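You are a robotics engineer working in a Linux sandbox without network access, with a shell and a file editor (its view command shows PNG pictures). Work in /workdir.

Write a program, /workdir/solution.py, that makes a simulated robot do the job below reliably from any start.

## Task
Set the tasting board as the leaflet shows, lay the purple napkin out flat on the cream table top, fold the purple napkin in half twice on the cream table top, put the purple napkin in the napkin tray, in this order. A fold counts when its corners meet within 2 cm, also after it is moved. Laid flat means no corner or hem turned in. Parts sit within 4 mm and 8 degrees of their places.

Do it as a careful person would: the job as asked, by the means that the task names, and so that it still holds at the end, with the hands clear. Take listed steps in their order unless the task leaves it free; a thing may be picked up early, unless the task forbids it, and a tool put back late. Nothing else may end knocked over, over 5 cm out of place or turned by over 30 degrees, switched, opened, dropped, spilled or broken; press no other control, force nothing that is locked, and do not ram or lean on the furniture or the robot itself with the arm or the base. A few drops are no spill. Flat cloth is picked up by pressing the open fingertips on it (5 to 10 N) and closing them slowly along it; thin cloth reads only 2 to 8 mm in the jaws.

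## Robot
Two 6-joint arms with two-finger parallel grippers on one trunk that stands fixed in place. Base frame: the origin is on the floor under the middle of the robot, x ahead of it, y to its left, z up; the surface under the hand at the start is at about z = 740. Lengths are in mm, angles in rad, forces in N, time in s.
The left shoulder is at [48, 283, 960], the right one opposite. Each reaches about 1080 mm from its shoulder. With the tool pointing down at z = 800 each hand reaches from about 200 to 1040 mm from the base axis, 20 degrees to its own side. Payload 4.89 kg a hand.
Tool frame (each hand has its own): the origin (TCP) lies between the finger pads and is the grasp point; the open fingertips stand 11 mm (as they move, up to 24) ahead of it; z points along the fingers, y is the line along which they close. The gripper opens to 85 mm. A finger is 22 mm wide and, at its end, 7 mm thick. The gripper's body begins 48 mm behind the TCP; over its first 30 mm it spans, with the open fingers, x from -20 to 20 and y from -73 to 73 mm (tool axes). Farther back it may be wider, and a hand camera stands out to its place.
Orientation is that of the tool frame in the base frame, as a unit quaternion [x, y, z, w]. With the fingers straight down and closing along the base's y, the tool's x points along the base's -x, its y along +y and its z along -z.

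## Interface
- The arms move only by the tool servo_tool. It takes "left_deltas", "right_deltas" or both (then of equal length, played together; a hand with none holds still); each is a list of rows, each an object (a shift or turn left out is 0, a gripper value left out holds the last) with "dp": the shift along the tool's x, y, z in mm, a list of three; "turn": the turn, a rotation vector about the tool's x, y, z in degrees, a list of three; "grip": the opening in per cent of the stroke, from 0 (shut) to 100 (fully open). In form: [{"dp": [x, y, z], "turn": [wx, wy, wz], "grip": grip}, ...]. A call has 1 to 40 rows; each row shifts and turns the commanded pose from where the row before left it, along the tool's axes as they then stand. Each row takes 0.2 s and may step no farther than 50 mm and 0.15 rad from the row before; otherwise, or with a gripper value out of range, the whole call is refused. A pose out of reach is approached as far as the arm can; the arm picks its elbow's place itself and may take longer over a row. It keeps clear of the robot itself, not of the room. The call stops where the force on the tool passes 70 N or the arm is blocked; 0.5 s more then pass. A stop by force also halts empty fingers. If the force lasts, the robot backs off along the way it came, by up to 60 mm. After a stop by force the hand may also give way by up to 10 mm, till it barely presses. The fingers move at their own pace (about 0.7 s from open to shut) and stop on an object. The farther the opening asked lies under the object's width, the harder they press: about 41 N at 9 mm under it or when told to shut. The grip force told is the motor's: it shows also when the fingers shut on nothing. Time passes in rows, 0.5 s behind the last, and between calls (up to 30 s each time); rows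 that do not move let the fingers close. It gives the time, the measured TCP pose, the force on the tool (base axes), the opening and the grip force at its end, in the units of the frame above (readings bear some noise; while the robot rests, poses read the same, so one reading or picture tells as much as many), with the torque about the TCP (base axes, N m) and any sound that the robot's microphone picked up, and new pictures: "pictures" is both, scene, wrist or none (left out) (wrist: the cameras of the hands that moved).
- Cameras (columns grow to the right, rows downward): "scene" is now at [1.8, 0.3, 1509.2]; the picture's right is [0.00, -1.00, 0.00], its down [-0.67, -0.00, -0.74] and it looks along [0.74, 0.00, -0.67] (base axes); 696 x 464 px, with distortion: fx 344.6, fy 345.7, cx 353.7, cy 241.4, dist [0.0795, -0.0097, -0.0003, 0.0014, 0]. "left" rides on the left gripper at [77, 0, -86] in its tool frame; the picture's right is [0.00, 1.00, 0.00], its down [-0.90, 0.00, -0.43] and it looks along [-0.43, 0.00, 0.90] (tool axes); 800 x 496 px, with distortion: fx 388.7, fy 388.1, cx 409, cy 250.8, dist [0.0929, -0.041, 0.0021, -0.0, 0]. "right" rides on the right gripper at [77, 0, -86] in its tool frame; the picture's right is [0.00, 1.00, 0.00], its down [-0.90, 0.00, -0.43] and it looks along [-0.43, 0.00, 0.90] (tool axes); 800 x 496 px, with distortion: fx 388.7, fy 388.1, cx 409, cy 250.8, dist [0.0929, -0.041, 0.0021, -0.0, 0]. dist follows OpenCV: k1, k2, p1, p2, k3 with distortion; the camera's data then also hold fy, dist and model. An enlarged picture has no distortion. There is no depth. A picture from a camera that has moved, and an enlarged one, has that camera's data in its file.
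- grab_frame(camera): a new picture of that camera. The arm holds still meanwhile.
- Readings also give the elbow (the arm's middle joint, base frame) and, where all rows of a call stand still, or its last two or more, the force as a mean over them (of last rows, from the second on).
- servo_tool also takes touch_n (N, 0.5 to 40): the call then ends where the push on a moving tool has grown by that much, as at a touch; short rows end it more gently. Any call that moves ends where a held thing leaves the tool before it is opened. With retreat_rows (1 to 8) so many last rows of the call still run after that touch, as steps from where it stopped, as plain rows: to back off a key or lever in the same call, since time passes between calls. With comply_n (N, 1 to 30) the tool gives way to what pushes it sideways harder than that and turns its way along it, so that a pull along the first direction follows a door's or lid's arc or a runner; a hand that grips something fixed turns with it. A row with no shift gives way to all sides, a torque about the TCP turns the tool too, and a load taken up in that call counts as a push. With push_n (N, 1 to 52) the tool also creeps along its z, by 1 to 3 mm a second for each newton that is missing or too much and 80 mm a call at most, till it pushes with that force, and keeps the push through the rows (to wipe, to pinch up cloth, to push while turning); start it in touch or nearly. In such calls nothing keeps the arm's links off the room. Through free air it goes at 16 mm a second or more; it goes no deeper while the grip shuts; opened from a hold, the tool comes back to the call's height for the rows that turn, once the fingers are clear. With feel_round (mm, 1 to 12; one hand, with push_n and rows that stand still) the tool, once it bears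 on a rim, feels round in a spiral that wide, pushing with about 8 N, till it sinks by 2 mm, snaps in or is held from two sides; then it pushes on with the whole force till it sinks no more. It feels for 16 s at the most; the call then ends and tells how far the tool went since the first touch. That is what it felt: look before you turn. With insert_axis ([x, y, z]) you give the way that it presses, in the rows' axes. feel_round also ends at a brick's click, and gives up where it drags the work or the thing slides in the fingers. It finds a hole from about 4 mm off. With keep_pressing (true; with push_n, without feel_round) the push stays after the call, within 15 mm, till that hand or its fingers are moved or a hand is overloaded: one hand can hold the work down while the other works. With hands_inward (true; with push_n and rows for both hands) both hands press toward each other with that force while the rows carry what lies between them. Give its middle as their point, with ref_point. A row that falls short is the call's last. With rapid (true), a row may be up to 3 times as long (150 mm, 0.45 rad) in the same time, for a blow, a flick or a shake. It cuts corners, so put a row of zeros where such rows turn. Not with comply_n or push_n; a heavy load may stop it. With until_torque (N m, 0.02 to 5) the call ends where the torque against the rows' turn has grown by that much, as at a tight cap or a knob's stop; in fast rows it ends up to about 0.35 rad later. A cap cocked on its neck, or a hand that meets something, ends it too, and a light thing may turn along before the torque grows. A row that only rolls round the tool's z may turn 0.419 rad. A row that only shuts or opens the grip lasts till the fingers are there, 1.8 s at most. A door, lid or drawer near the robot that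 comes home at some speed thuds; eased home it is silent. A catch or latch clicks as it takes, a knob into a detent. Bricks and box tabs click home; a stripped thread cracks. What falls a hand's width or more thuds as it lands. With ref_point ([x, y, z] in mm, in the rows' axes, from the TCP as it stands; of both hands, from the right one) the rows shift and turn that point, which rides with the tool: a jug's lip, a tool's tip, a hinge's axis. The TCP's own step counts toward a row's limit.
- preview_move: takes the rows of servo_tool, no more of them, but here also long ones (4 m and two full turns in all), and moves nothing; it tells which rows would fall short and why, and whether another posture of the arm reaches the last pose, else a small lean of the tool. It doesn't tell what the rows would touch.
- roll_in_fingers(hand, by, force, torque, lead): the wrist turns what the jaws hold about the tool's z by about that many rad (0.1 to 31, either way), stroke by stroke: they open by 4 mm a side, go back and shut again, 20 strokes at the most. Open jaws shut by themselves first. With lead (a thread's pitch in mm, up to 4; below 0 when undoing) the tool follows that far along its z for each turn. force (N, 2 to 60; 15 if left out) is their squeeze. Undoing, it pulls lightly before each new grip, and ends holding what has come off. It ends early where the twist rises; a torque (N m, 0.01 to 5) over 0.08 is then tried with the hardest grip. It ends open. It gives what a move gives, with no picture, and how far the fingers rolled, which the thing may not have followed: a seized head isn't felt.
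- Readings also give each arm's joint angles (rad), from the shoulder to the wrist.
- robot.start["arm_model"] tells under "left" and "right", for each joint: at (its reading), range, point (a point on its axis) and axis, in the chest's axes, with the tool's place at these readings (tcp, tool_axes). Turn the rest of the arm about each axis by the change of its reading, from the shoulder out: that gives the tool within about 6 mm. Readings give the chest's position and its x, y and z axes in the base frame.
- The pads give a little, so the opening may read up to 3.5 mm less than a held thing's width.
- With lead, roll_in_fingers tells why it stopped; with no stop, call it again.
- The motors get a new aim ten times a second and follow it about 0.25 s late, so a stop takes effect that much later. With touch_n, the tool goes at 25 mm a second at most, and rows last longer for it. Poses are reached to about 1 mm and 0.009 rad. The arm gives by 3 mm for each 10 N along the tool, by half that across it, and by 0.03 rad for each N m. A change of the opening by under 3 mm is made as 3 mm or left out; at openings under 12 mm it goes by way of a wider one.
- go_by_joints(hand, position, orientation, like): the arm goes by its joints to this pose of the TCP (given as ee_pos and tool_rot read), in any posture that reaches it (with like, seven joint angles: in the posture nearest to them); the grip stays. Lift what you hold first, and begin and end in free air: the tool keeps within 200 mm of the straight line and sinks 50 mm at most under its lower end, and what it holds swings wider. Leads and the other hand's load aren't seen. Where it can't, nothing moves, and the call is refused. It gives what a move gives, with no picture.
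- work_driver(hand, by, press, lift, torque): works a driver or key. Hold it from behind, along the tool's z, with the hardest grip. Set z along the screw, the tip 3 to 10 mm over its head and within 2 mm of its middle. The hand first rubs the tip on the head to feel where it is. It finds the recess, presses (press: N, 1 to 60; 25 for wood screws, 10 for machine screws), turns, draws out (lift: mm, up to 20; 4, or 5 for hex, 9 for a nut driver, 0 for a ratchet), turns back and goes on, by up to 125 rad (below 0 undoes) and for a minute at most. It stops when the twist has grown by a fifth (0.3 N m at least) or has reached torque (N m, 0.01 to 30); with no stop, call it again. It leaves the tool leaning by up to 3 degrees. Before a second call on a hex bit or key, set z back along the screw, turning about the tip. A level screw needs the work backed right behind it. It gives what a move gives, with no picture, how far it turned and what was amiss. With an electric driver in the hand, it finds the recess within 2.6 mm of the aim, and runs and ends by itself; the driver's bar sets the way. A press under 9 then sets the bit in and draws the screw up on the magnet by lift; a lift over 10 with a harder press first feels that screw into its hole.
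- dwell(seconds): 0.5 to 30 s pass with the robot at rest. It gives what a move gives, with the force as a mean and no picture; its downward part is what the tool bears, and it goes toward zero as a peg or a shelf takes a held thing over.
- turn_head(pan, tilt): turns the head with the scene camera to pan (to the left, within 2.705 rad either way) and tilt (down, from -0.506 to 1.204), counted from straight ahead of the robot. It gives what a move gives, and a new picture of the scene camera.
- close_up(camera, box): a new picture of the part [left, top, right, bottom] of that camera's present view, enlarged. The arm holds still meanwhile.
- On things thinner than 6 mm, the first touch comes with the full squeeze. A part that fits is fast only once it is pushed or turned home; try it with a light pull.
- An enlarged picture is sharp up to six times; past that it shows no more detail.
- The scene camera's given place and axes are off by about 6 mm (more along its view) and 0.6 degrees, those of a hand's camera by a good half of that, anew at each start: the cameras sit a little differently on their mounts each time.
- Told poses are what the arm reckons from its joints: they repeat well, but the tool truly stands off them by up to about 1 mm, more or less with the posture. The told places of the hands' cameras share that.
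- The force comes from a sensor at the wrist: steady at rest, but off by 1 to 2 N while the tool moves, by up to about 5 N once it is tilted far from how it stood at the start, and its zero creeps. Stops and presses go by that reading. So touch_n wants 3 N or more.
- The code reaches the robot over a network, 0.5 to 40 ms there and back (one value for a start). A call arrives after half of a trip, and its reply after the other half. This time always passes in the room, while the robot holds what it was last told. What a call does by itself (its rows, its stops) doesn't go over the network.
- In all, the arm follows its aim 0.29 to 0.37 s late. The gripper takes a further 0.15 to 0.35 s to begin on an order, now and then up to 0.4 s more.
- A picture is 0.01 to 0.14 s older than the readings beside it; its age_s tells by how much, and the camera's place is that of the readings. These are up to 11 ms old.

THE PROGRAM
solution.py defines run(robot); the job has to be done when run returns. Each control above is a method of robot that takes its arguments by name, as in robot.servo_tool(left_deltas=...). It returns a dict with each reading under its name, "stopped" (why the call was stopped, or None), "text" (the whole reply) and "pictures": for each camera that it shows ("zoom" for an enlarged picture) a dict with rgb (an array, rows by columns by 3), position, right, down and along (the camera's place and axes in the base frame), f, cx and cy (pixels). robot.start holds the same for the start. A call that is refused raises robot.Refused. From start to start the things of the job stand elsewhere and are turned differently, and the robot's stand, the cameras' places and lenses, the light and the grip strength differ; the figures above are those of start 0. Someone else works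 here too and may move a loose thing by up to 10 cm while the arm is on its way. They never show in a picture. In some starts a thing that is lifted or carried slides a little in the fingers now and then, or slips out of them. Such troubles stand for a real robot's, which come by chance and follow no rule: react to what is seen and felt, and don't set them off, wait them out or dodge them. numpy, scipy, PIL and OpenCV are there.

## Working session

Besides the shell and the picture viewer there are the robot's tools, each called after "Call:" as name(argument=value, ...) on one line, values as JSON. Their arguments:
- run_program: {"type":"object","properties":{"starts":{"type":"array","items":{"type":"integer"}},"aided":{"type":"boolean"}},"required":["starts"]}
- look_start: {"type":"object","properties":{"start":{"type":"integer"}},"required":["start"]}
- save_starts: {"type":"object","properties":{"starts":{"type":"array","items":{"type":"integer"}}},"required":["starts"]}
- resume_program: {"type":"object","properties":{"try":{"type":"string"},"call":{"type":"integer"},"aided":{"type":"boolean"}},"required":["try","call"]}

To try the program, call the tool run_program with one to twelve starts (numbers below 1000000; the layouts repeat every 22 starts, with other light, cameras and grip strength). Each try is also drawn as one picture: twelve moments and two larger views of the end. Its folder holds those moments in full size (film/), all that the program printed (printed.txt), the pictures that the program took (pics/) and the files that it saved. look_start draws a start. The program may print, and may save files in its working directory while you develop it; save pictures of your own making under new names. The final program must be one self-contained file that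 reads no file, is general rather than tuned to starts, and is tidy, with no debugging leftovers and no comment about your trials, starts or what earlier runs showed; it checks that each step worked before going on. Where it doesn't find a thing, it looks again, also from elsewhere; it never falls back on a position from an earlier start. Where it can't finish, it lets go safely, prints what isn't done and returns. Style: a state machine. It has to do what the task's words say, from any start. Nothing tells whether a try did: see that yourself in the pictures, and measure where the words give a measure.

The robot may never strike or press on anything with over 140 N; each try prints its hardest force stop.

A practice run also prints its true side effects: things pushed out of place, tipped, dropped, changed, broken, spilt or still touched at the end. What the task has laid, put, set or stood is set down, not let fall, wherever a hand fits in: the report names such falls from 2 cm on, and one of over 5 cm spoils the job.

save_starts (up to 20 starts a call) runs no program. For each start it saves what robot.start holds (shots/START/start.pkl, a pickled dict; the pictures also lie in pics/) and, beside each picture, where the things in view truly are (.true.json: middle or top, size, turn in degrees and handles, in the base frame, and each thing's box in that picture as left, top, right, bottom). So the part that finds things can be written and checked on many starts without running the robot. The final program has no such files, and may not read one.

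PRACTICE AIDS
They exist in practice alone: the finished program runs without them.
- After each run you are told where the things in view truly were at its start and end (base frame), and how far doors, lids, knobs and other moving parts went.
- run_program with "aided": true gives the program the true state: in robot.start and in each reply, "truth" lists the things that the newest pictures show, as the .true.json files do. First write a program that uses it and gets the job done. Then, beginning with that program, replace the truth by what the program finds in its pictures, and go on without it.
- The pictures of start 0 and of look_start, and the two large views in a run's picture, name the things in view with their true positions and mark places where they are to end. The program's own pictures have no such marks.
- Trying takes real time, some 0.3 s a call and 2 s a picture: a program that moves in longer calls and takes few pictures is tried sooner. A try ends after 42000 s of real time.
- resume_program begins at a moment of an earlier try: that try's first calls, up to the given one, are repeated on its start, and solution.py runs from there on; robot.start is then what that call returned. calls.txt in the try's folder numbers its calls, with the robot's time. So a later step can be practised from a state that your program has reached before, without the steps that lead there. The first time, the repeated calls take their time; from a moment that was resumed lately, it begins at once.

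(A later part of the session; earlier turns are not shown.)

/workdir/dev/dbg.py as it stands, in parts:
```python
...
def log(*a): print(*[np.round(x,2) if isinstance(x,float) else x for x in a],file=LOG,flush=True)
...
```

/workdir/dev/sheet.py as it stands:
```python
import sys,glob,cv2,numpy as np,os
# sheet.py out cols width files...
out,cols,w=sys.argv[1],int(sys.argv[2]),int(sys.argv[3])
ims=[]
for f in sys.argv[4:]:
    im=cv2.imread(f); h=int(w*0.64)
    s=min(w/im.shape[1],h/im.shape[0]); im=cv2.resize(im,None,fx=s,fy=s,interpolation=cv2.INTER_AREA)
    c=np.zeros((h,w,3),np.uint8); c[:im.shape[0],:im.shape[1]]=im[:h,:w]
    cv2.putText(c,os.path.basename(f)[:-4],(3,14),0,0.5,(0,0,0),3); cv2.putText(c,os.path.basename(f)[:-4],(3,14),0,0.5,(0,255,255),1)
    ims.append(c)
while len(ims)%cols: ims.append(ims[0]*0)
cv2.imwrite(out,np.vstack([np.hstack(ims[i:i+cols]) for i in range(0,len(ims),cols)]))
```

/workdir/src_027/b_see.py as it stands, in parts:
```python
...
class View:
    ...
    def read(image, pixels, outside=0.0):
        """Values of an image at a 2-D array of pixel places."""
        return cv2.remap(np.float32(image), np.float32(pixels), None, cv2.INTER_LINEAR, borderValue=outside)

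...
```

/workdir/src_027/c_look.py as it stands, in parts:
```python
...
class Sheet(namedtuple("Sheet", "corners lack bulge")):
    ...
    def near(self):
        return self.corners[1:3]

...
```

View /tmp/a.png

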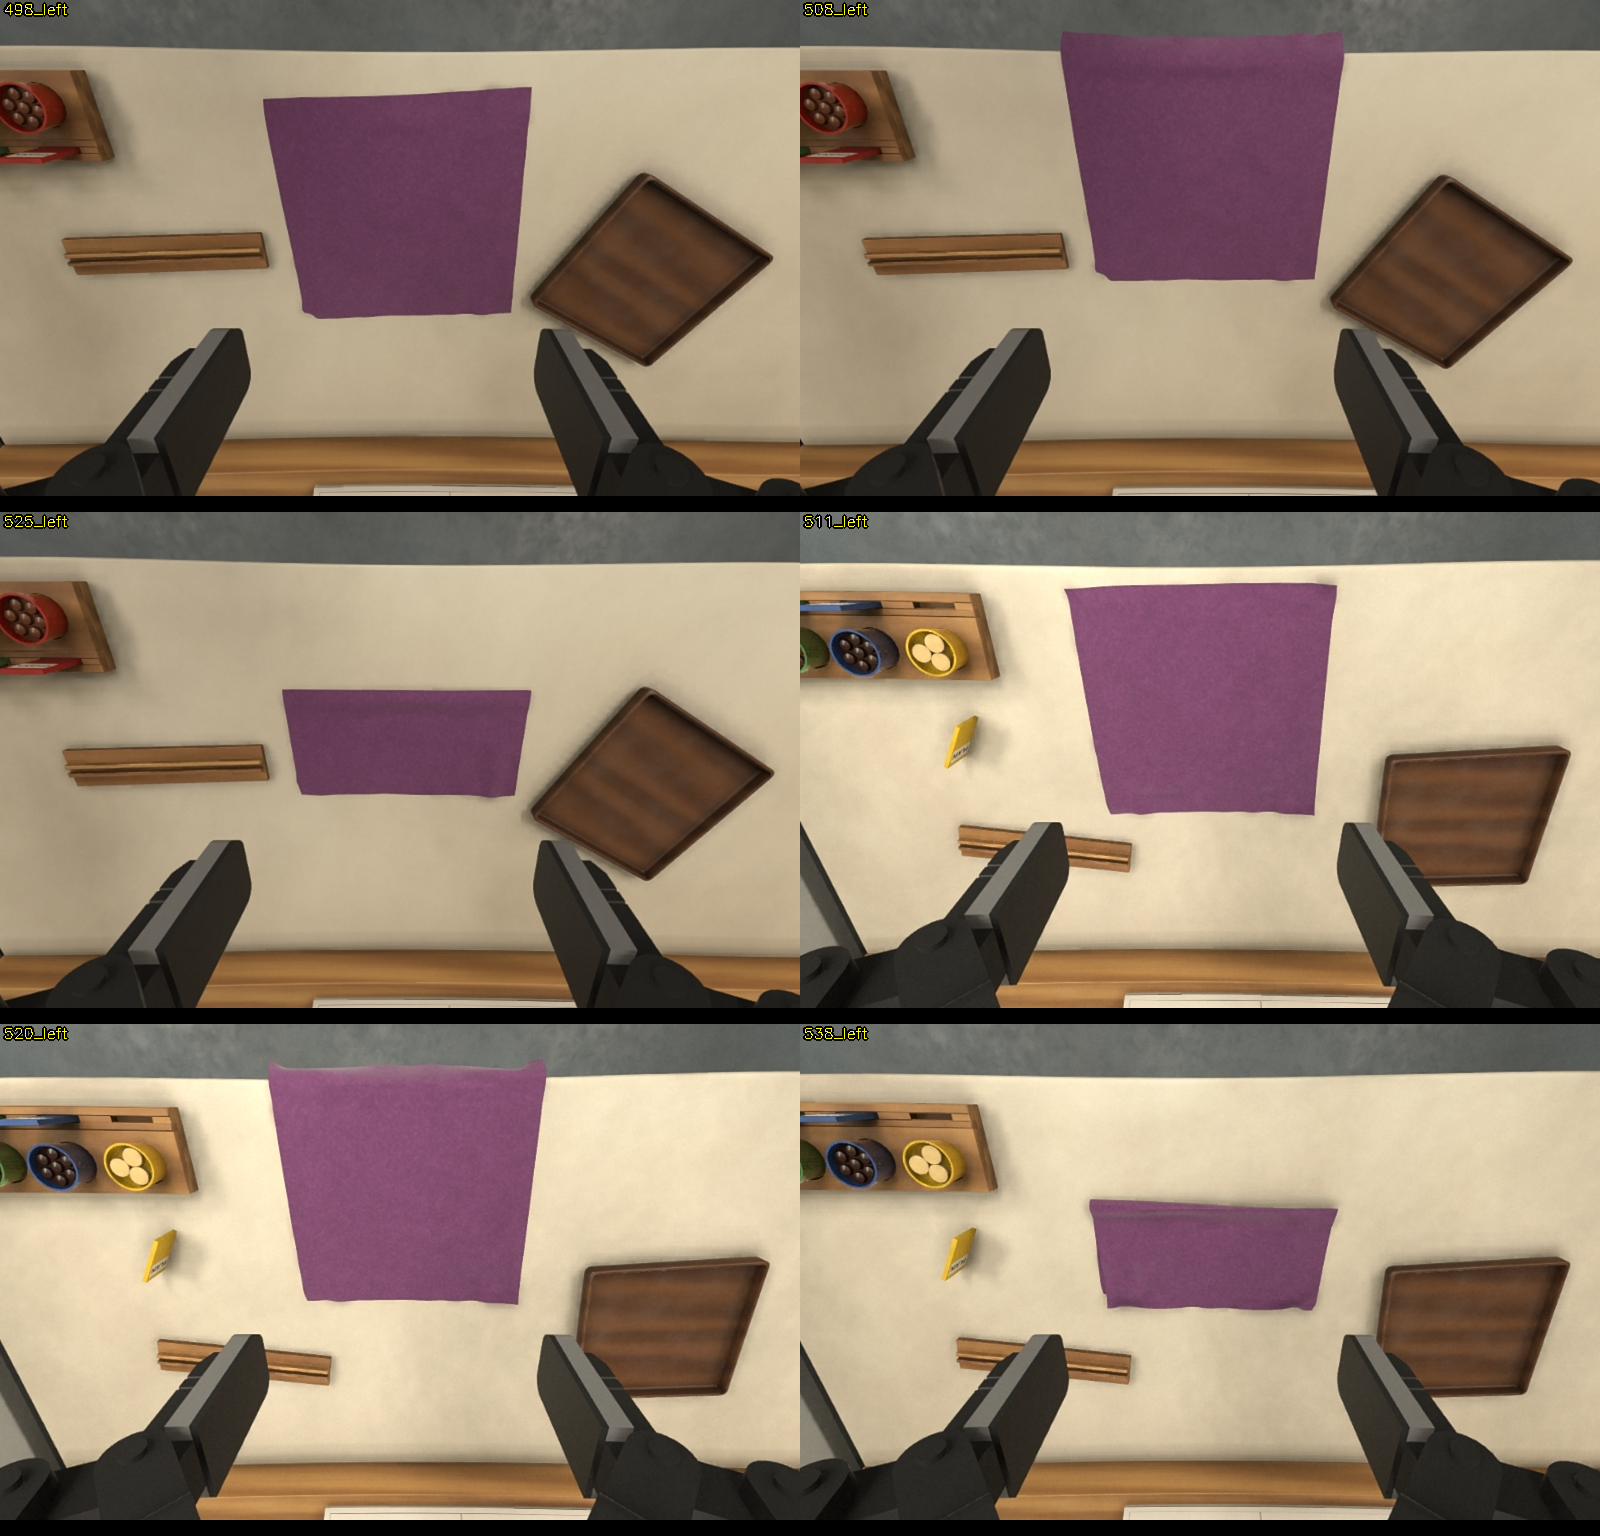

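```bash
cd /workdir; python3 dev/sheet.py /tmp/a.png 2 800 runs/027_start191/pics/532_left.png runs/027_start191/pics/533_right.png runs/027_start30/pics/475_left.png runs/027_start30/pics/476_right.png runs/027_start0/pics/914_left.png runs/027_start0/pics/915_right.png; sed -n '713,748p' runs/027_start191/log.txt | cut -c1-220
```

```text
EDGE [-39.3   5.8] -1.03
 #460 t843.6 w2778 l[680.4, 93.2, 796.3] F[0.4, -0.4, 0.1] w69.9 g0 r[682.2, -96.8, 796.7] F[-0.2, -0.1, 0.0] w70.5 g0 
 #461 t844.8 w2781 l[680.5, 92.2, 765.9] F[-0.8, 0.1, 0.8] w69.9 g0 r[682.2, -98.1, 765.3] F[0.0, -0.4, 0.4] w70.5 g0 
 #462 t847.0 w2795 l[681.3, 91.9, 757.0] F[-2.2, 1.0, 10.7] w71.2 g4 r[683.3, -97.6, 756.8] F[-2.1, -1.5, 13.7] w70.7 g4 push_n 
 #463 t848.6 w2809 l[642.5, 99.5, 756.8] F[1.4, 0.2, 9.3] w71.2 g3 r[639.9, -91.6, 756.6] F[1.6, -0.3, 10.0] w70.7 g3 push_n 
 #464 t849.6 w2816 l[641.1, 99.5, 791.5] F[-0.5, -0.5, -0.4] w69.9 g0 r[639.1, -91.7, 790.9] F[-0.3, -0.3, -0.4] w69.7 g0 stopped in row 3 (right hand): the held thing left the tool; the comma
 #465 t851.0 w2820 l[640.7, 99.6, 851.4] F[-0.6, 0.3, -0.6] w69.9 g0 r[638.9, -92.0, 851.5] F[-0.1, 0.1, -0.1] w69.7 g0 
 #466 t854.4 w2827 r[559.3, -470.2, 1023.5] F[-0.3, -0.5, 0.0] w69.7 g0 
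 #467 t858.2 w2836 l[654.4, 0.6, 1124.0] F[-0.5, -0.5, 0.0] w85.3 g0 
 #468 t859.0 w2839 l[654.4, 0.7, 1124.1] F[-0.7, -0.2, -0.4] w85.3 g0 pictures 
   NAP look [[844, 148, 747], [840, -141, 741], [551, -148, 727], [553, 143, 730]] 0.96 750.0
EDGE [1.7 0.6] 0.21
 #469 t864.9 w2852 l[545.9, 128.9, 876.2] F[0.1, 1.6, -1.4] w37.7 g0 r[545.0, -130.7, 875.2] F[-1.2, 0.5, -1.0] w37.7 g0 
 #470 t867.0 w2860 l[538.6, 130.4, 735.3] F[-0.3, 1.4, -1.6] w37.7 g0 r[539.4, -130.6, 735.7] F[-0.8, 0.3, -1.2] w37.7 g0 
 #471 t868.2 w2869 l[551.8, 130.1, 735.1] F[-0.6, 2.1, -2.2] w37.7 g0 r[551.3, -130.1, 735.5] F[-1.3, 0.1, -1.5] w37.7 g0 
 #472 t869.8 w2880 l[549.9, 130.2, 743.8] F[0.0, 2.1, -2.5] w30.7 g0 r[549.9, -130.4, 744.0] F[-0.8, 0.4, -1.5] w30.7 g0 
 #473 t871.4 w2894 l[547.8, 130.6, 750.3] F[-0.1, 1.3, -2.1] w21.6 g0 r[548.0, -130.5, 749.4] F[-1.1, 0.4, -1.2] w20.8 g0 
 #474 t872.4 w2903 l[547.0, 130.5, 755.4] F[0.1, 1.8, -2.2] w13.5 g0 r[546.7, -130.1, 755.5] F[-0.8, 0.1, -1.5] w13.5 g0 
 #475 t874.0 w2920 l[544.7, 130.4, 754.2] F[-0.4, 2.3, -1.5] w2.1 g12 r[544.3, -131.3, 754.0] F[-0.9, 0.6, -1.2] w2.3 g6 
 #476 grab_frame scene
   NAP scooped [[839, 146, 747], [832, -145, 741], [549, -144, 752], [549, 130, 752]] 0.93 758.0
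 #477 t880.1 w2996 l[832.6, 132.9, 773.5] F[-0.3, -0.7, 0.1] w2.1 g12 r[826.9, -123.5, 772.3] F[0.3, -0.3, 0.8] w2.3 g6 
 #478 grab_frame scene
   NAP over [[849, 145, 746], [832, -144, 741], [826, -137, 768], [832, 133, 769]] 0.48 769.0
 #479 t880.9 w3010 l[832.5, 132.9, 773.2] F[-0.5, -1.1, 0.0] w2.1 g12 pictures 
FAR 12 [18.  20.  21.5]
 #480 t881.8 w3023 r[826.7, -123.5, 771.9] F[0.7, -0.3, 0.0] w2.3 g6 pictures 
FAR 4 [11.]
DRAG [0.7 0. ] far [846.1 839.8] depth [17.7 18.5]
 #481 t883.2 w3039 l[840.9, 133.0, 774.9] F[-0.9, -0.8, 0.0] w22.1 g0 r[834.6, -123.7, 774.1] F[0.6, -0.7, 0.1] w22.4 g0 
 #482 t885.9 w3054 l[853.4, 132.4, 848.0] F[-0.3, -0.9, -0.2] w22.1 g0 r[849.4, -123.8, 846.1] F[0.5, -0.6, -0.1] w22.4 g0 
STATE inspect
 #483 t889.7 w3063 r[558.3, -470.8, 1021.3] F[-0.3, -0.4, -0.4] w22.4 g0 
 #484 t893.7 w3073 l[654.8, -0.4, 1123.2] F[-0.4, -0.1, -0.4] w85.3 g0 
 #485 t894.5 w3076 l[654.8, -0.8, 1122.8] F[0.3, 0.4, -0.5] w85.3 g0 pictures 
   NAP look [[851, 146, 741], [831, -145, 741], [852, -141, 744], [854, 139, 747]] 0.51 755.0
```

View /tmp/a.png

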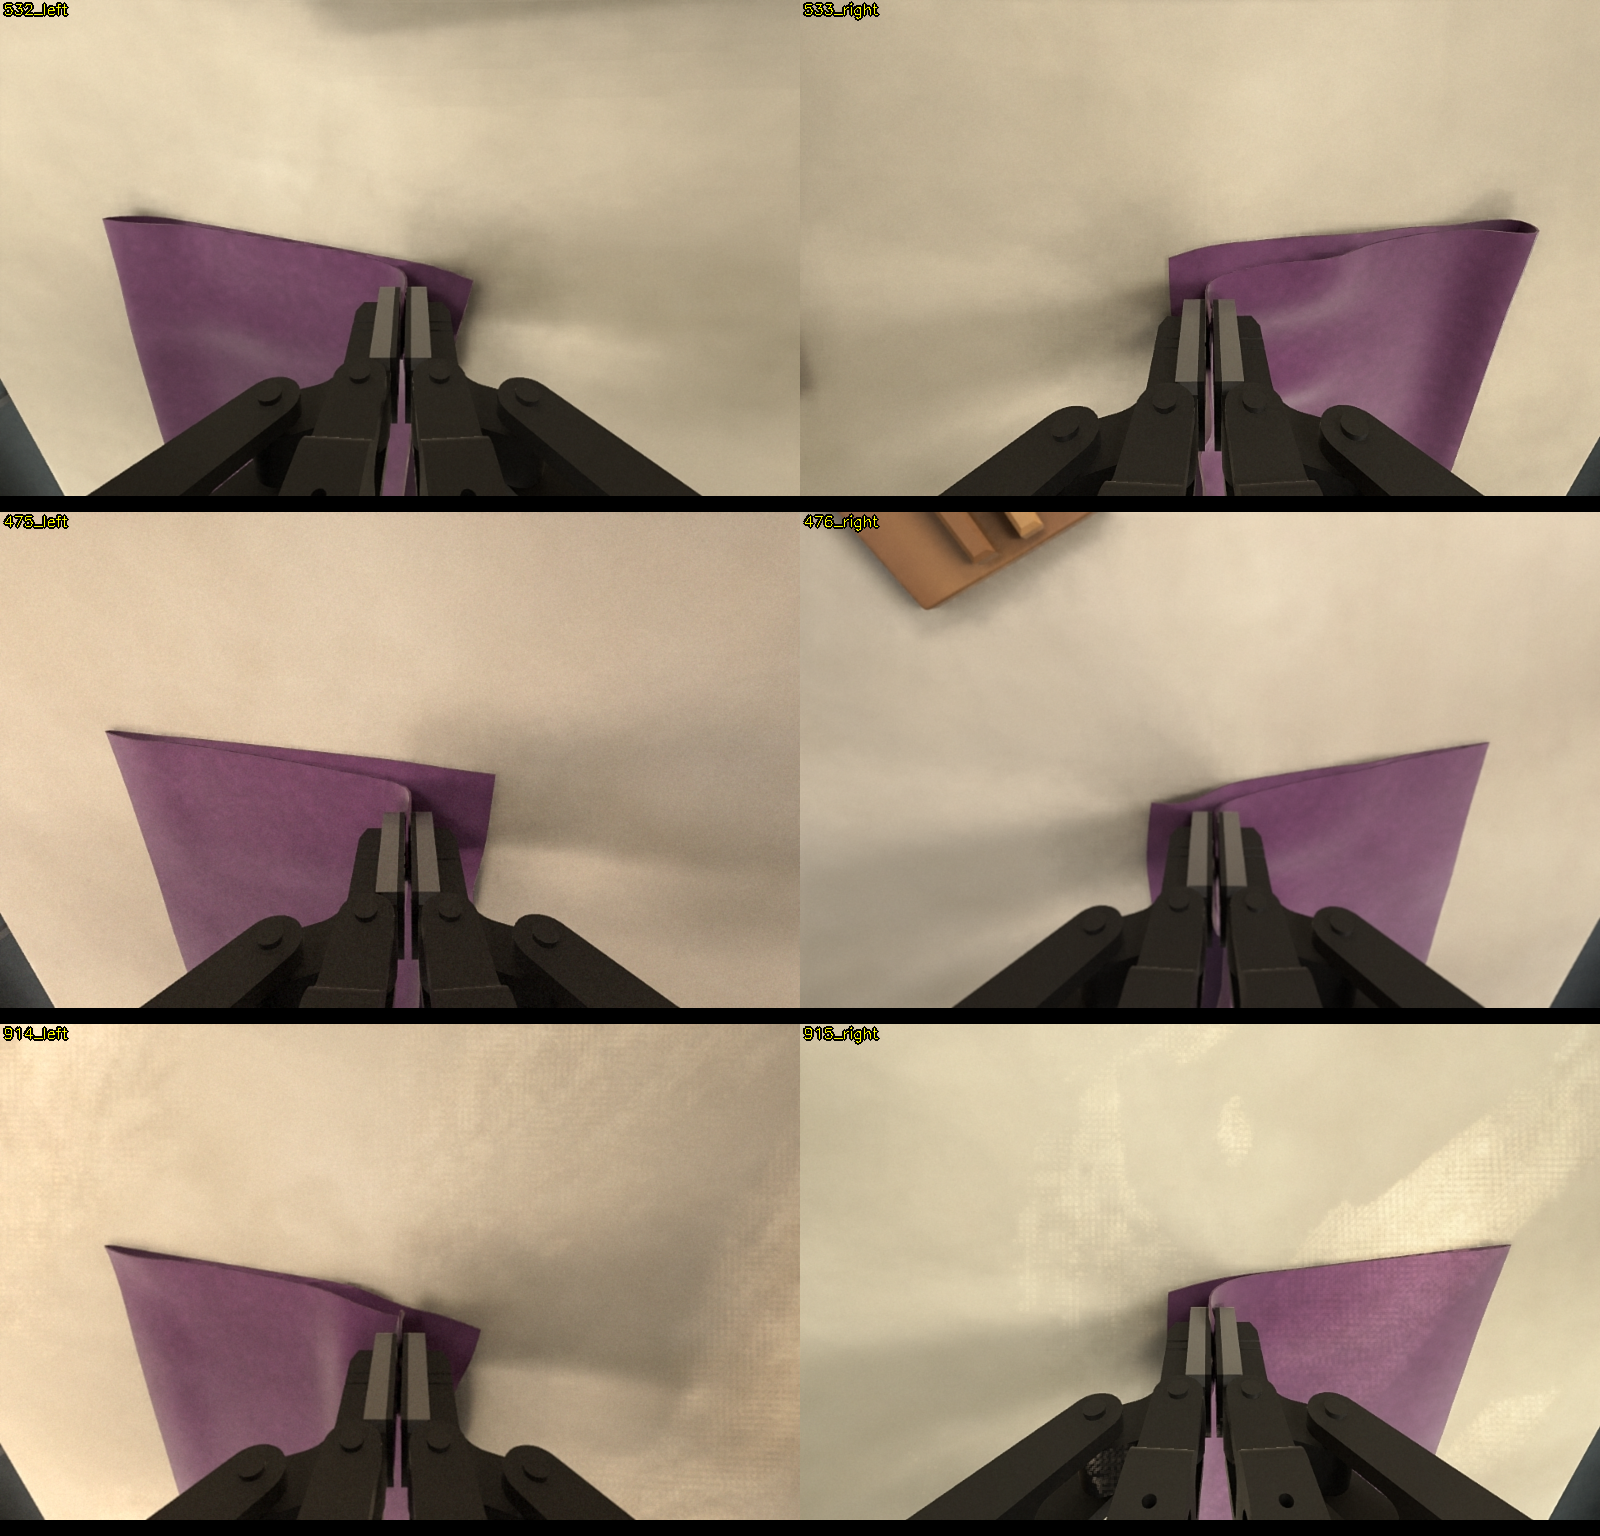

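```bash
cd /workdir; cat > dev/fold1.py <<'E'
import sys,re,glob,numpy as np
for f in sorted(sum([glob.glob('/workdir/runs/%s_*/log.txt'%r) for r in sys.argv[1:]],[])):
    L=open(f).read().split('\n'); st=''; seq=[]; sh=None; last=None;dr=[]
    for l in L:
        if l.startswith('STATE'):
            st=l.split()[1]
            if st=='fold_once': seq=[]; sh0=sh; dr=[]
        if l.startswith('SHEET'): sh=l
        if l.startswith('DRAG'): dr.append(l.split(' far')[0][5:])
        m=re.match(r'\s+NAP (.+?) (\[\[.*\]\]) (\S+) (\S+)',l)
        if m:
            c=np.array(eval(m[2])); seq.append((m[1],c))
            tags=[t for t,_ in seq]
            if st=='inspect' and 'scooped' in tags and 'over' in tags and last=='fold_once':
                i=tags.index('scooped'); b=seq[i-1][1]; s=seq[i][1]
                far=np.argsort(-b[:,0])[:2]; near=np.argsort(b[:,0])[:2]
                far=far[np.argsort(-b[far,1])]; near=near[np.argsort(-b[near,1])]
                print(f.split('/')[-2][:12].ljust(12),'z',b[near,2]-740,'x',b[near,0]-570,'scoop near dy',(s-b)[near,1],'far dx',(s-b)[far,0],'| hem',round(b[near[0],1]-b[near[1],1]),round(s[near[0],1]-s[near[1],1]),round(b[far[0],1]-b[far[1],1]),'| L',c[near[0]]-c[far[0]],'R',c[near[1]]-c[far[1]],np.round(np.linalg.norm(c[near]-c[far],axis=1)).astype(int),sh0.split('] ')[-1][:11],*dr)
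                seq=[]
        if l.startswith('STATE') and st!='inspect': last=st
E
python3 dev/fold1.py 024 025 026 027
```

```text
026_start0   z [-7 -8] x [-17 -16] scoop near dy [-1  1] far dx [0 0] | hem 297 295 284 | L [-1 -2  1] R [ 3 -3  0] [2 4] 5.45 5.22 a [ 0.6 -1. ]
026_start168 z [-14  -7] x [-17 -13] scoop near dy [-1  0] far dx [0 0] | hem 290 289 281 | L [-2  1  1] R [-9  4  5] [ 2 11] 4.61 9.2 ar [0.1 0. ]
026_start27  z [-17  -1] x [-18 -17] scoop near dy [-8 -2] far dx [-2 -1] | hem 284 278 295 | L [  8 -12   1] R [-11   3   1] [14 11] 7.84 3.04 a [1.9 8.6]
026_start271 z [-1 -7] x [-27 -17] scoop near dy [-1  1] far dx [1 0] | hem 291 289 293 | L [ 2 -4  1] R [-3 -6  1] [5 7] 3.74 6.59 a [ 9.2 -2.3] [ 6.  -1.1]
026_start30  z [-12   6] x [-19 -17] scoop near dy [-2  6] far dx [0 0] | hem 288 280 286 | L [4 3 0] R [-9  5  0] [ 5 10] 8.38 6.1 ar [-0.5  2.1]
026_start33  z [-9  3] x [-16 -14] scoop near dy [-1 -3] far dx [0 0] | hem 287 289 291 | L [0 0 1] R [-2  1  1] [1 2] 10.59 7.08  [-2.2  0. ]
026_start34  z [-12   4] x [-19 -15] scoop near dy [-1  0] far dx [0 0] | hem 289 288 286 | L [ 3 -1  0] R [-7 -2  0] [3 7] 8.02 7.58 a [4.1 0.4]
026_start35  z [-10   5] x [-18 -16] scoop near dy [-1 -1] far dx [0 0] | hem 287 287 288 | L [ 3 -1  0] R [-11  -3   0] [ 3 11] 8.31 8.81 a [2.5 7.8]
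026_start38  z [-11   2] x [-19 -16] scoop near dy [-1 -1] far dx [0 0] | hem 288 288 287 | L [ 3 -8  0] R [-10  -4   0] [ 9 11] 7.31 7.05 a [6.6 1.3]
026_start39  z [-13  -6] x [-17 -13] scoop near dy [-6  0] far dx [-1  0] | hem 291 285 288 | L [4 1 1] R [-11   1   1] [ 4 11] 6.45 9.56 a [5.2 1.6]
026_start40  z [ -8 -11] x [-16  -9] scoop near dy [-11   2] far dx [-3 -4] | hem 290 277 290 | L [ -2 -10   2] R [-3 -3 12] [10 13] 8.51 5.18 a [ 5.9 -2.3]
027_start0   z [-14  -8] x [ -4 -17] scoop near dy [-5  2] far dx [1 0] | hem 290 283 290 | L [-12  -9  10] R [ 4 -3  0] [18  5] 5.78 3.61 a [ 4.1 -3.1]
027_start142 z [-6 -6] x [-21 -16] scoop near dy [0 0] far dx [0 0] | hem 291 291 294 | L [-4 -6  6] R [ 1 -4  1] [9 4] 5.52 5.24 a [5.  0.8]
027_start191 z [-10 -13] x [-17 -19] scoop near dy [-13   4] far dx [-5 -8] | hem 291 274 289 | L [ 3 -7  6] R [21  4  3] [10 22] 4.08 5.52 a [0.7 0. ]
027_start24  z [-9 -6] x [-16 -17] scoop near dy [-1 -1] far dx [-1  0] | hem 291 291 294 | L [ 2 -8  0] R [ 0 -4  0] [8 4] 4.74 3.21 a [3.  4.7]
027_start271 z [ -4 -11] x [-23 -17] scoop near dy [1 1] far dx [0 0] | hem 291 291 292 | L [ 3 -7  2] R [ 7 -4  1] [8 8] 4.13 6.64 a [10.   3.7] [6.5 1.4]
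027_start30  z [-12 -16] x [-17 -17] scoop near dy [-12   3] far dx [-3 -3] | hem 290 275 289 | L [ -2 -13  11] R [5 1 7] [17  9] 6.05 3.67 a [4.2 0.5]
027_start31  z [-13 -10] x [-17 -14] scoop near dy [-2  1] far dx [0 0] | hem 291 288 288 | L [ 4 -1  0] R [-5  1  1] [4 5] 4.34 6.41 a [4.  6.6]
027_start35  z [-11  -7] x [-19 -18] scoop near dy [-2  0] far dx [0 0] | hem 290 288 283 | L [ 1 -6  1] R [ 15 -10   0] [ 6 18] 10.92 3.31  [5.3 3.6]
027_start41  z [-8 -8] x [-16 -19] scoop near dy [0 2] far dx [0 0] | hem 294 292 289 | L [-7  1  1] R [ 2 -3  1] [7 4] 4.87 3.67 a [5. 2.]
027_start47  z [-10 -11] x [-16 -11] scoop near dy [-1  1] far dx [0 0] | hem 292 290 281 | L [0 9 0] R [-5  5  4] [9 8] 5.36 3.63 a [2.4 0.4]
027_start70  z [-14  -4] x [-22 -18] scoop near dy [-2  1] far dx [0 0] | hem 287 284 291 | L [2 1 0] R [-2  5  1] [2 5] 4.9 6.36 ar [4.1 6.3]
027_start94  z [-5 -8] x [-21 -18] scoop near dy [-1  1] far dx [0 0] | hem 289 287 290 | L [-2 -2  1] R [2 1 0] [3 2] 5.85 4.01 a [3.7 2.9]
```

```bash
cd /workdir; cat dev/x5.py; cat dev/x6.py; cat src/z_run.py; cat src/d_arm.py; cat runs/027_start35/calls.txt | sed -n '395,470p' | cut -c1-100
```

```text
def debug_start(job,state):
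    k=int(round(SPY.start['pictures']['scene']['f']*10))
    VARIANT.update(overhang=(18,21)[k%2],peak=(0.47,0.5)[k//2%2]); log('VAR',VARIANT); print(*VARIANT.values())
    def rigid():
        s=state
        try:
            while s!=job.make_room:
                log("STATE", s.__name__); s=s()
        except Stuck as e:
            print('RIGID STUCK',e); log('RIGID STUCK',e); job.withdraw()
        return job.make_room
    return rigid

def debug_start(job,state):
    k=int(round(SPY.start['pictures']['scene']['f']*10)); rng=np.random.default_rng(k)
    VARIANT.update(overhang=(22,26)[k//2%2],way=WAYS[k%2],signs=20); log('VAR',VARIANT['overhang'],k%2); print(VARIANT['overhang'],k%2)
    drops={1:True,3:True}; lead=job.lead; now=['']
    def lead2(path,step):
        n=len(job.scene.set_signs)
        if now[0]=='set_sign' and step==28 and len(path)>4 and drops.pop(n,False):
            i=int(len(path)*rng.uniform(.25,.85)); tip=rng.uniform()<.6
            job.arms.move('right',*path[:i],step=28)
            rest=[p._replace(lean=p.lean+tip*14*along(p.yaw+90)) for p in path[i:i+3]]
            job.arms.move('right',*rest,step=28,grip=30); log('FORCED DROP',i,len(path),tip)
            return False
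        return lead(path,step)
    job.lead=lead2
    def rigid():
        s=state; fails=0
        while s!=job.make_room:
            try:
                now[0]=s.__name__; log("STATE", s.__name__); s=s()
            except Stuck as e:
                print('RIGID STUCK',e); log('RIGID STUCK',e); job.withdraw(); fails+=1
                if fails>2: break
                if len(job.scene.set_signs)<4:
                    seat,c=job.next_sign(); job.scene.set_signs[seat]=c; job.scene.strays.pop(c,None); job.tries['set the signs']=8; job.tries['look over the table']=5; s=job.survey
                    job.scene.missing_parts=lambda:([],[])
                else: break
        return job.make_room
    return rigid


class Job(BoardWork, NapkinWork):
    """The state machine's memory."""

    def __init__(self, robot):
        self.arms = Arms(robot)
        self.scene, self.fingers = Scene(self.arms), Fingers(self.arms)
        self.orders = self.outline = self.sheet = self.holder_home = None
        self.hems_near = False
        self.done, self.tries, self.failed_holds = set(), Counter(), []

    def count(self, aim, most):
        """Count a try at something, and give up after too many."""
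        self.tries[aim] += 1
        if self.tries[aim] > most:
            raise Stuck("could not " + aim)

    def withdraw(self):
        """Set down whatever is held, and take the hands out of the way."""
        for hand in HANDS:
            if self.arms.holds(hand, 0.8, STROKE):
                self.set_down(hand)
        self.arms.park(*HANDS)


def run(robot):
    job = Job(robot)
    state = job.survey
    state = debug_start(job, state) #DBG
    try:
        while state:
            log("STATE", state.__name__) #DBG
            state = state()
    except (Stuck, robot.Refused) as reason:
        print("Stopped:", reason)
    job.withdraw()
    undone = [step for step in STEPS if step not in job.done]
    print("Not done: " + "; ".join(undone) if undone else "All done.")
    debug_end(job) #DBG


# ------------------------------------------------------------------ the arms

SHOULDERS = {"left": np.array([60.0, 420.0]), "right": np.array([60.0, -420.0])}
SHOULDER_HEIGHT, ARM_LENGTH, WRIST_OFFSET, WRIST_LINK, TOOL_LENGTH = 960.0, 810.0, 134.0, 100.0, 266.0
TIP_AHEAD, STROKE = 24.0, 85.0
FREE_HEIGHT = TABLE + 130                 # fingertips pass over everything at this height
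DOWN = Rotation.from_quat([0, 1, 0, 0])
Block = namedtuple("Block", "pose size radius top")


class Pose(namedtuple("Pose", "tip yaw lean")):
    """A hand: the place of its shut fingertips, its turn, and how its fingers lean from straight down.

    At yaw 0 the fingers close along y and the camera is on the robot's side.
    """

    @property
    def rotation(self):
        lean = Rotation.from_rotvec(np.radians([self.lean[1], -self.lean[0], 0]))
        return lean * Rotation.from_euler("z", self.yaw, degrees=True) * DOWN

    @property
    def axis(self):
        tilt = np.radians(length(self.lean))
        return np.r_[np.sin(tilt) * unit(self.lean), -np.cos(tilt)]

    def at(self, place=None, z=None):
        return self._replace(tip=raised(self.tip if place is None else place, self.tip[2] if z is None else z))

    def toward(self, other, share):
        return Pose(*(a + (b - a) * share for a, b in zip(self, other)))


def hand_pose(place, z, yaw=0.0, lean=(0, 0)):
    return Pose(raised(place, z), float(yaw), np.array(lean, float))


def pose_of(hand, tip, rotation):
    """The Pose with this rotation, its yaw as the wrist gets there."""
    axis = rotation.apply(UP)
    lean = np.degrees(np.arccos(np.clip(-axis[2], -1, 1))) * unit(axis[:2])
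    yaw = np.degrees((Pose(tip, 0, lean).rotation.inv() * rotation).as_rotvec()[2])
    return Pose(tip, nearest(-yaw, heading(tip[:2] - SHOULDERS[hand]), 360), lean)


def overreach(hand, pose):
    """By how much a pose lies beyond the arm's reach; negative within it."""
    wrist = pose.tip - TOOL_LENGTH * pose.axis
    out = wrist[:2] - SHOULDERS[hand]
    span = np.sqrt(max(out @ out - WRIST_OFFSET ** 2, 1.0))
    plane = heading(out) + SIDE[hand] * np.degrees(np.arctan2(WRIST_OFFSET, span))
    link = WRIST_LINK * unit([-pose.axis[2], pose.axis[:2] @ along(plane)])
    return length(np.array([span, wrist[2] - SHOULDER_HEIGHT]) - link) - ARM_LENGTH


def within_reach(hand, pose):
    """The pose, leaning outward as far as the arm needs to get there."""
    outward = unit(pose.tip[:2] - SHOULDERS[hand])
    for tilt in range(0, 46):
        leaning = pose._replace(lean=pose.lean + tilt * outward)
        if overreach(hand, leaning) < -6:
            break
    return leaning


def fingers_ahead(opening):
    """How far the fingertips stand ahead of the tool's origin; they draw back as they open."""
    return 10.5 + 57 * (np.sqrt(1 - ((opening / 2 - 5) / 57) ** 2) - 0.755)


def hand_points(pose, opening):
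    """Points on the underside of the fingers, the gripper's body and its camera."""
    half, tip = opening / 2, fingers_ahead(opening)
    rings = ((11, half, tip), (11, half + 8, tip), (11, half + 13, tip - 18), (14, half + 24, tip - 40),
             (20, 0, -48), (20, 37, -48), (20, 73, -48))
    points = [(x * wide, y * out, z) for wide, out, z in rings for x in (-1, 0, 1) for y in (-1, 1)]
    points += [(x, y, -68) for x in (55, 100) for y in (-25, 25)]
    return pose.tip + pose.rotation.apply(np.array(points) - [0, 0, TIP_AHEAD])


def clearance(points, blocks):
    """Least sideways distance of 3-D points from the blocks that reach up to them."""
    least = np.inf
    for block in blocks:
        low = points[points[:, 2] < block.top + 4]
        if len(low):
            least = min(least, gap(low, block.pose, block.size).min() - block.radius)
    return least


def other(hand):
    return HANDS[1 - HANDS.index(hand)]


class Arms:
    """Moves the hands along paths of Poses and takes pictures."""

    def __init__(self, robot):
        self.robot, self.reading = robot, robot.start
        self.sunk = dict.fromkeys(HANDS, 0.0)
        self.mount = {hand: np.zeros(3) for hand in HANDS}

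    def pose(self, hand):
        rotation = Rotation.from_quat(self.reading[hand + "_tool_rot"])
        return pose_of(hand, self.reading[hand + "_ee_pos"] + TIP_AHEAD * rotation.apply(UP), rotation)

    def width(self, hand):
        return self.reading[hand + "_grip_width"]

    def holds(self, hand, least, most):
        return least < self.width(hand) < most and self.reading[hand + "_grasp_force"] > 3

    def servo(self, rows, **options):
        """Play rows of the tool's own steps; tells whether they ran to their end."""
        self.reading = self.robot.servo_tool(**{hand + "_deltas": rows[hand] for hand in rows}, **options)
        for hand in rows:
            self.sunk[hand] = 0.3 * options.get("push_n", 0)
        return not self.reading["stopped"]

    def follow(self, paths, step=48.0, grip=None, **options):
        """Lead each hand through its Poses, the hands in time with each other."""
        now = {hand: self.pose(hand) for hand in paths}
        now = {hand: pose._replace(tip=pose.tip + self.sunk[hand] * pose.axis) for hand, pose in now.items()}
        rows = {hand: [] for hand in paths}
        for goals in zip(*paths.values()):
            legs = {hand: (now[hand], goal) for hand, goal in zip(paths, goals)}
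            turns = {hand: abs(b.yaw - a.yaw) + length(b.lean - a.lean) for hand, (a, b) in legs.items()}
            count = int(max(max(length(b.tip - a.tip) / min(step, 45), turns[hand] / 8)
                            for hand, (a, b) in legs.items())) + 1
            for i, (hand, (a, b)) in product(range(count), legs.items()):
                before, after = now[hand], a.toward(b, (i + 1) / count)
                shift = after.tip - before.tip - TIP_AHEAD * (after.axis - before.axis)
                rows[hand].append({"dp": before.rotation.inv().apply(shift).tolist(),
                                   "turn": np.degrees((before.rotation.inv() * after.rotation).as_rotvec()).tolist(),
                                   **({} if grip is None else {"grip": 100 * grip / STROKE})})
                now[hand] = after
        total = len(rows[next(iter(rows))])
        return all(self.servo({hand: rows[hand][i:i + 40] for hand in rows}, **options) for i in range(0, total, 40))

    def move(self, hand, *poses, **options):
        return self.follow({hand: poses}, **options)

    def settle(self, hand, pose, slack=1.8):
        """Take out what is left of the way to a pose."""
        now = self.pose(hand)
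        if length(now.tip - pose.tip) > slack or abs(now.yaw - pose.yaw) + length(now.lean - pose.lean) > 1:
            self.move(hand, pose, step=10)

    def travel(self, goals, height=FREE_HEIGHT, **options):
        """Take each hand up, over and down to its pose."""
        def high(hand, pose):
            return within_reach(hand, pose.at(z=max(pose.tip[2], height)))

        return self.follow({hand: [high(hand, self.pose(hand)), high(hand, goal), goal]
                            for hand, goal in goals.items()}, **options)

    @staticmethod
    def home(hand):
        return hand_pose((560, SIDE[hand] * 470), TABLE + 260)

    def park(self, *hands):
        away = {hand: self.home(hand) for hand in hands if length(self.pose(hand).tip - self.home(hand).tip) > 10}
        if away:
            self.travel(away)

    def grip(self, hand, opening):
        self.servo({hand: [{"grip": 100 * opening / STROKE}]})

    def view(self, hand, picture):
        return View(picture, self.pose(hand).rotation.apply(self.mount[hand]))

    def picture(self, camera):
        if camera == "scene":
            return self.robot.grab_frame(camera=camera)["pictures"][camera]
        self.servo({camera: [{}]}, pictures="wrist")
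        return self.reading["pictures"][camera]

    def look(self, hand):
        return self.view(hand, self.picture(hand))

    def enlarged(self, camera, view, pixels, margin):
        """A close-up of the part of a camera's view that holds these pixels."""
        size = np.array(view.light.shape[::-1])
        box = np.r_[np.clip(pixels.min(0) - margin, 0, size - 20), np.clip(pixels.max(0) + margin, 20, size)]
        picture = self.robot.close_up(camera=camera, box=[int(value) for value in box])["pictures"]["zoom"]
        return View(picture) if camera == "scene" else self.view(camera, picture)
395 728.6 s servo_tool
396 732.7 s servo_tool
397 733.5 s servo_tool
398 738.1 s servo_tool
399 739.4 s servo_tool
400 740.8 s servo_tool
401 742.5 s servo_tool
402 743.9 s servo_tool
403 747.0 s servo_tool
404 749.2 s servo_tool
405 750.4 s servo_tool
406 752.1 s servo_tool
407 753.8 s servo_tool
408 755.5 s servo_tool
409 757.1 s servo_tool
410 757.2 s grab_frame
411 762.3 s servo_tool
412 767.6 s servo_tool
413 767.7 s grab_frame
414 769.1 s servo_tool
415 771.8 s servo_tool
416 775.6 s servo_tool
417 779.7 s servo_tool
418 780.6 s servo_tool
419 785.3 s servo_tool
420 786.6 s servo_tool
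421 788.0 s servo_tool
422 789.7 s servo_tool
423 791.2 s servo_tool
424 794.2 s servo_tool
425 796.3 s servo_tool
426 797.4 s servo_tool
427 799.0 s servo_tool
428 800.7 s servo_tool
429 801.8 s servo_tool
430 803.5 s servo_tool
431 803.5 s grab_frame
432 808.6 s servo_tool
433 814.7 s servo_tool
434 814.8 s grab_frame
435 816.2 s servo_tool
436 818.9 s servo_tool
437 822.8 s servo_tool
438 826.8 s servo_tool
439 828.5 s servo_tool
440 833.3 s servo_tool
441 834.5 s servo_tool
442 836.0 s servo_tool
443 837.5 s servo_tool
444 838.5 s servo_tool
445 840.0 s servo_tool
446 843.5 s servo_tool
447 847.3 s servo_tool
448 848.2 s servo_tool
449 852.5 s servo_tool
450 853.8 s servo_tool
451 855.2 s servo_tool
452 857.3 s servo_tool
453 858.4 s servo_tool
454 859.8 s servo_tool
455 863.3 s servo_tool
456 867.1 s servo_tool
457 868.0 s servo_tool
458 874.0 s servo_tool
459 876.0 s servo_tool
460 877.1 s servo_tool
461 878.1 s servo_tool
462 879.8 s servo_tool
463 881.5 s servo_tool
464 883.2 s servo_tool
465 883.2 s grab_frame
466 889.3 s servo_tool
467 889.3 s grab_frame
468 890.2 s servo_tool
469 891.1 s servo_tool
470 892.6 s servo_tool
```

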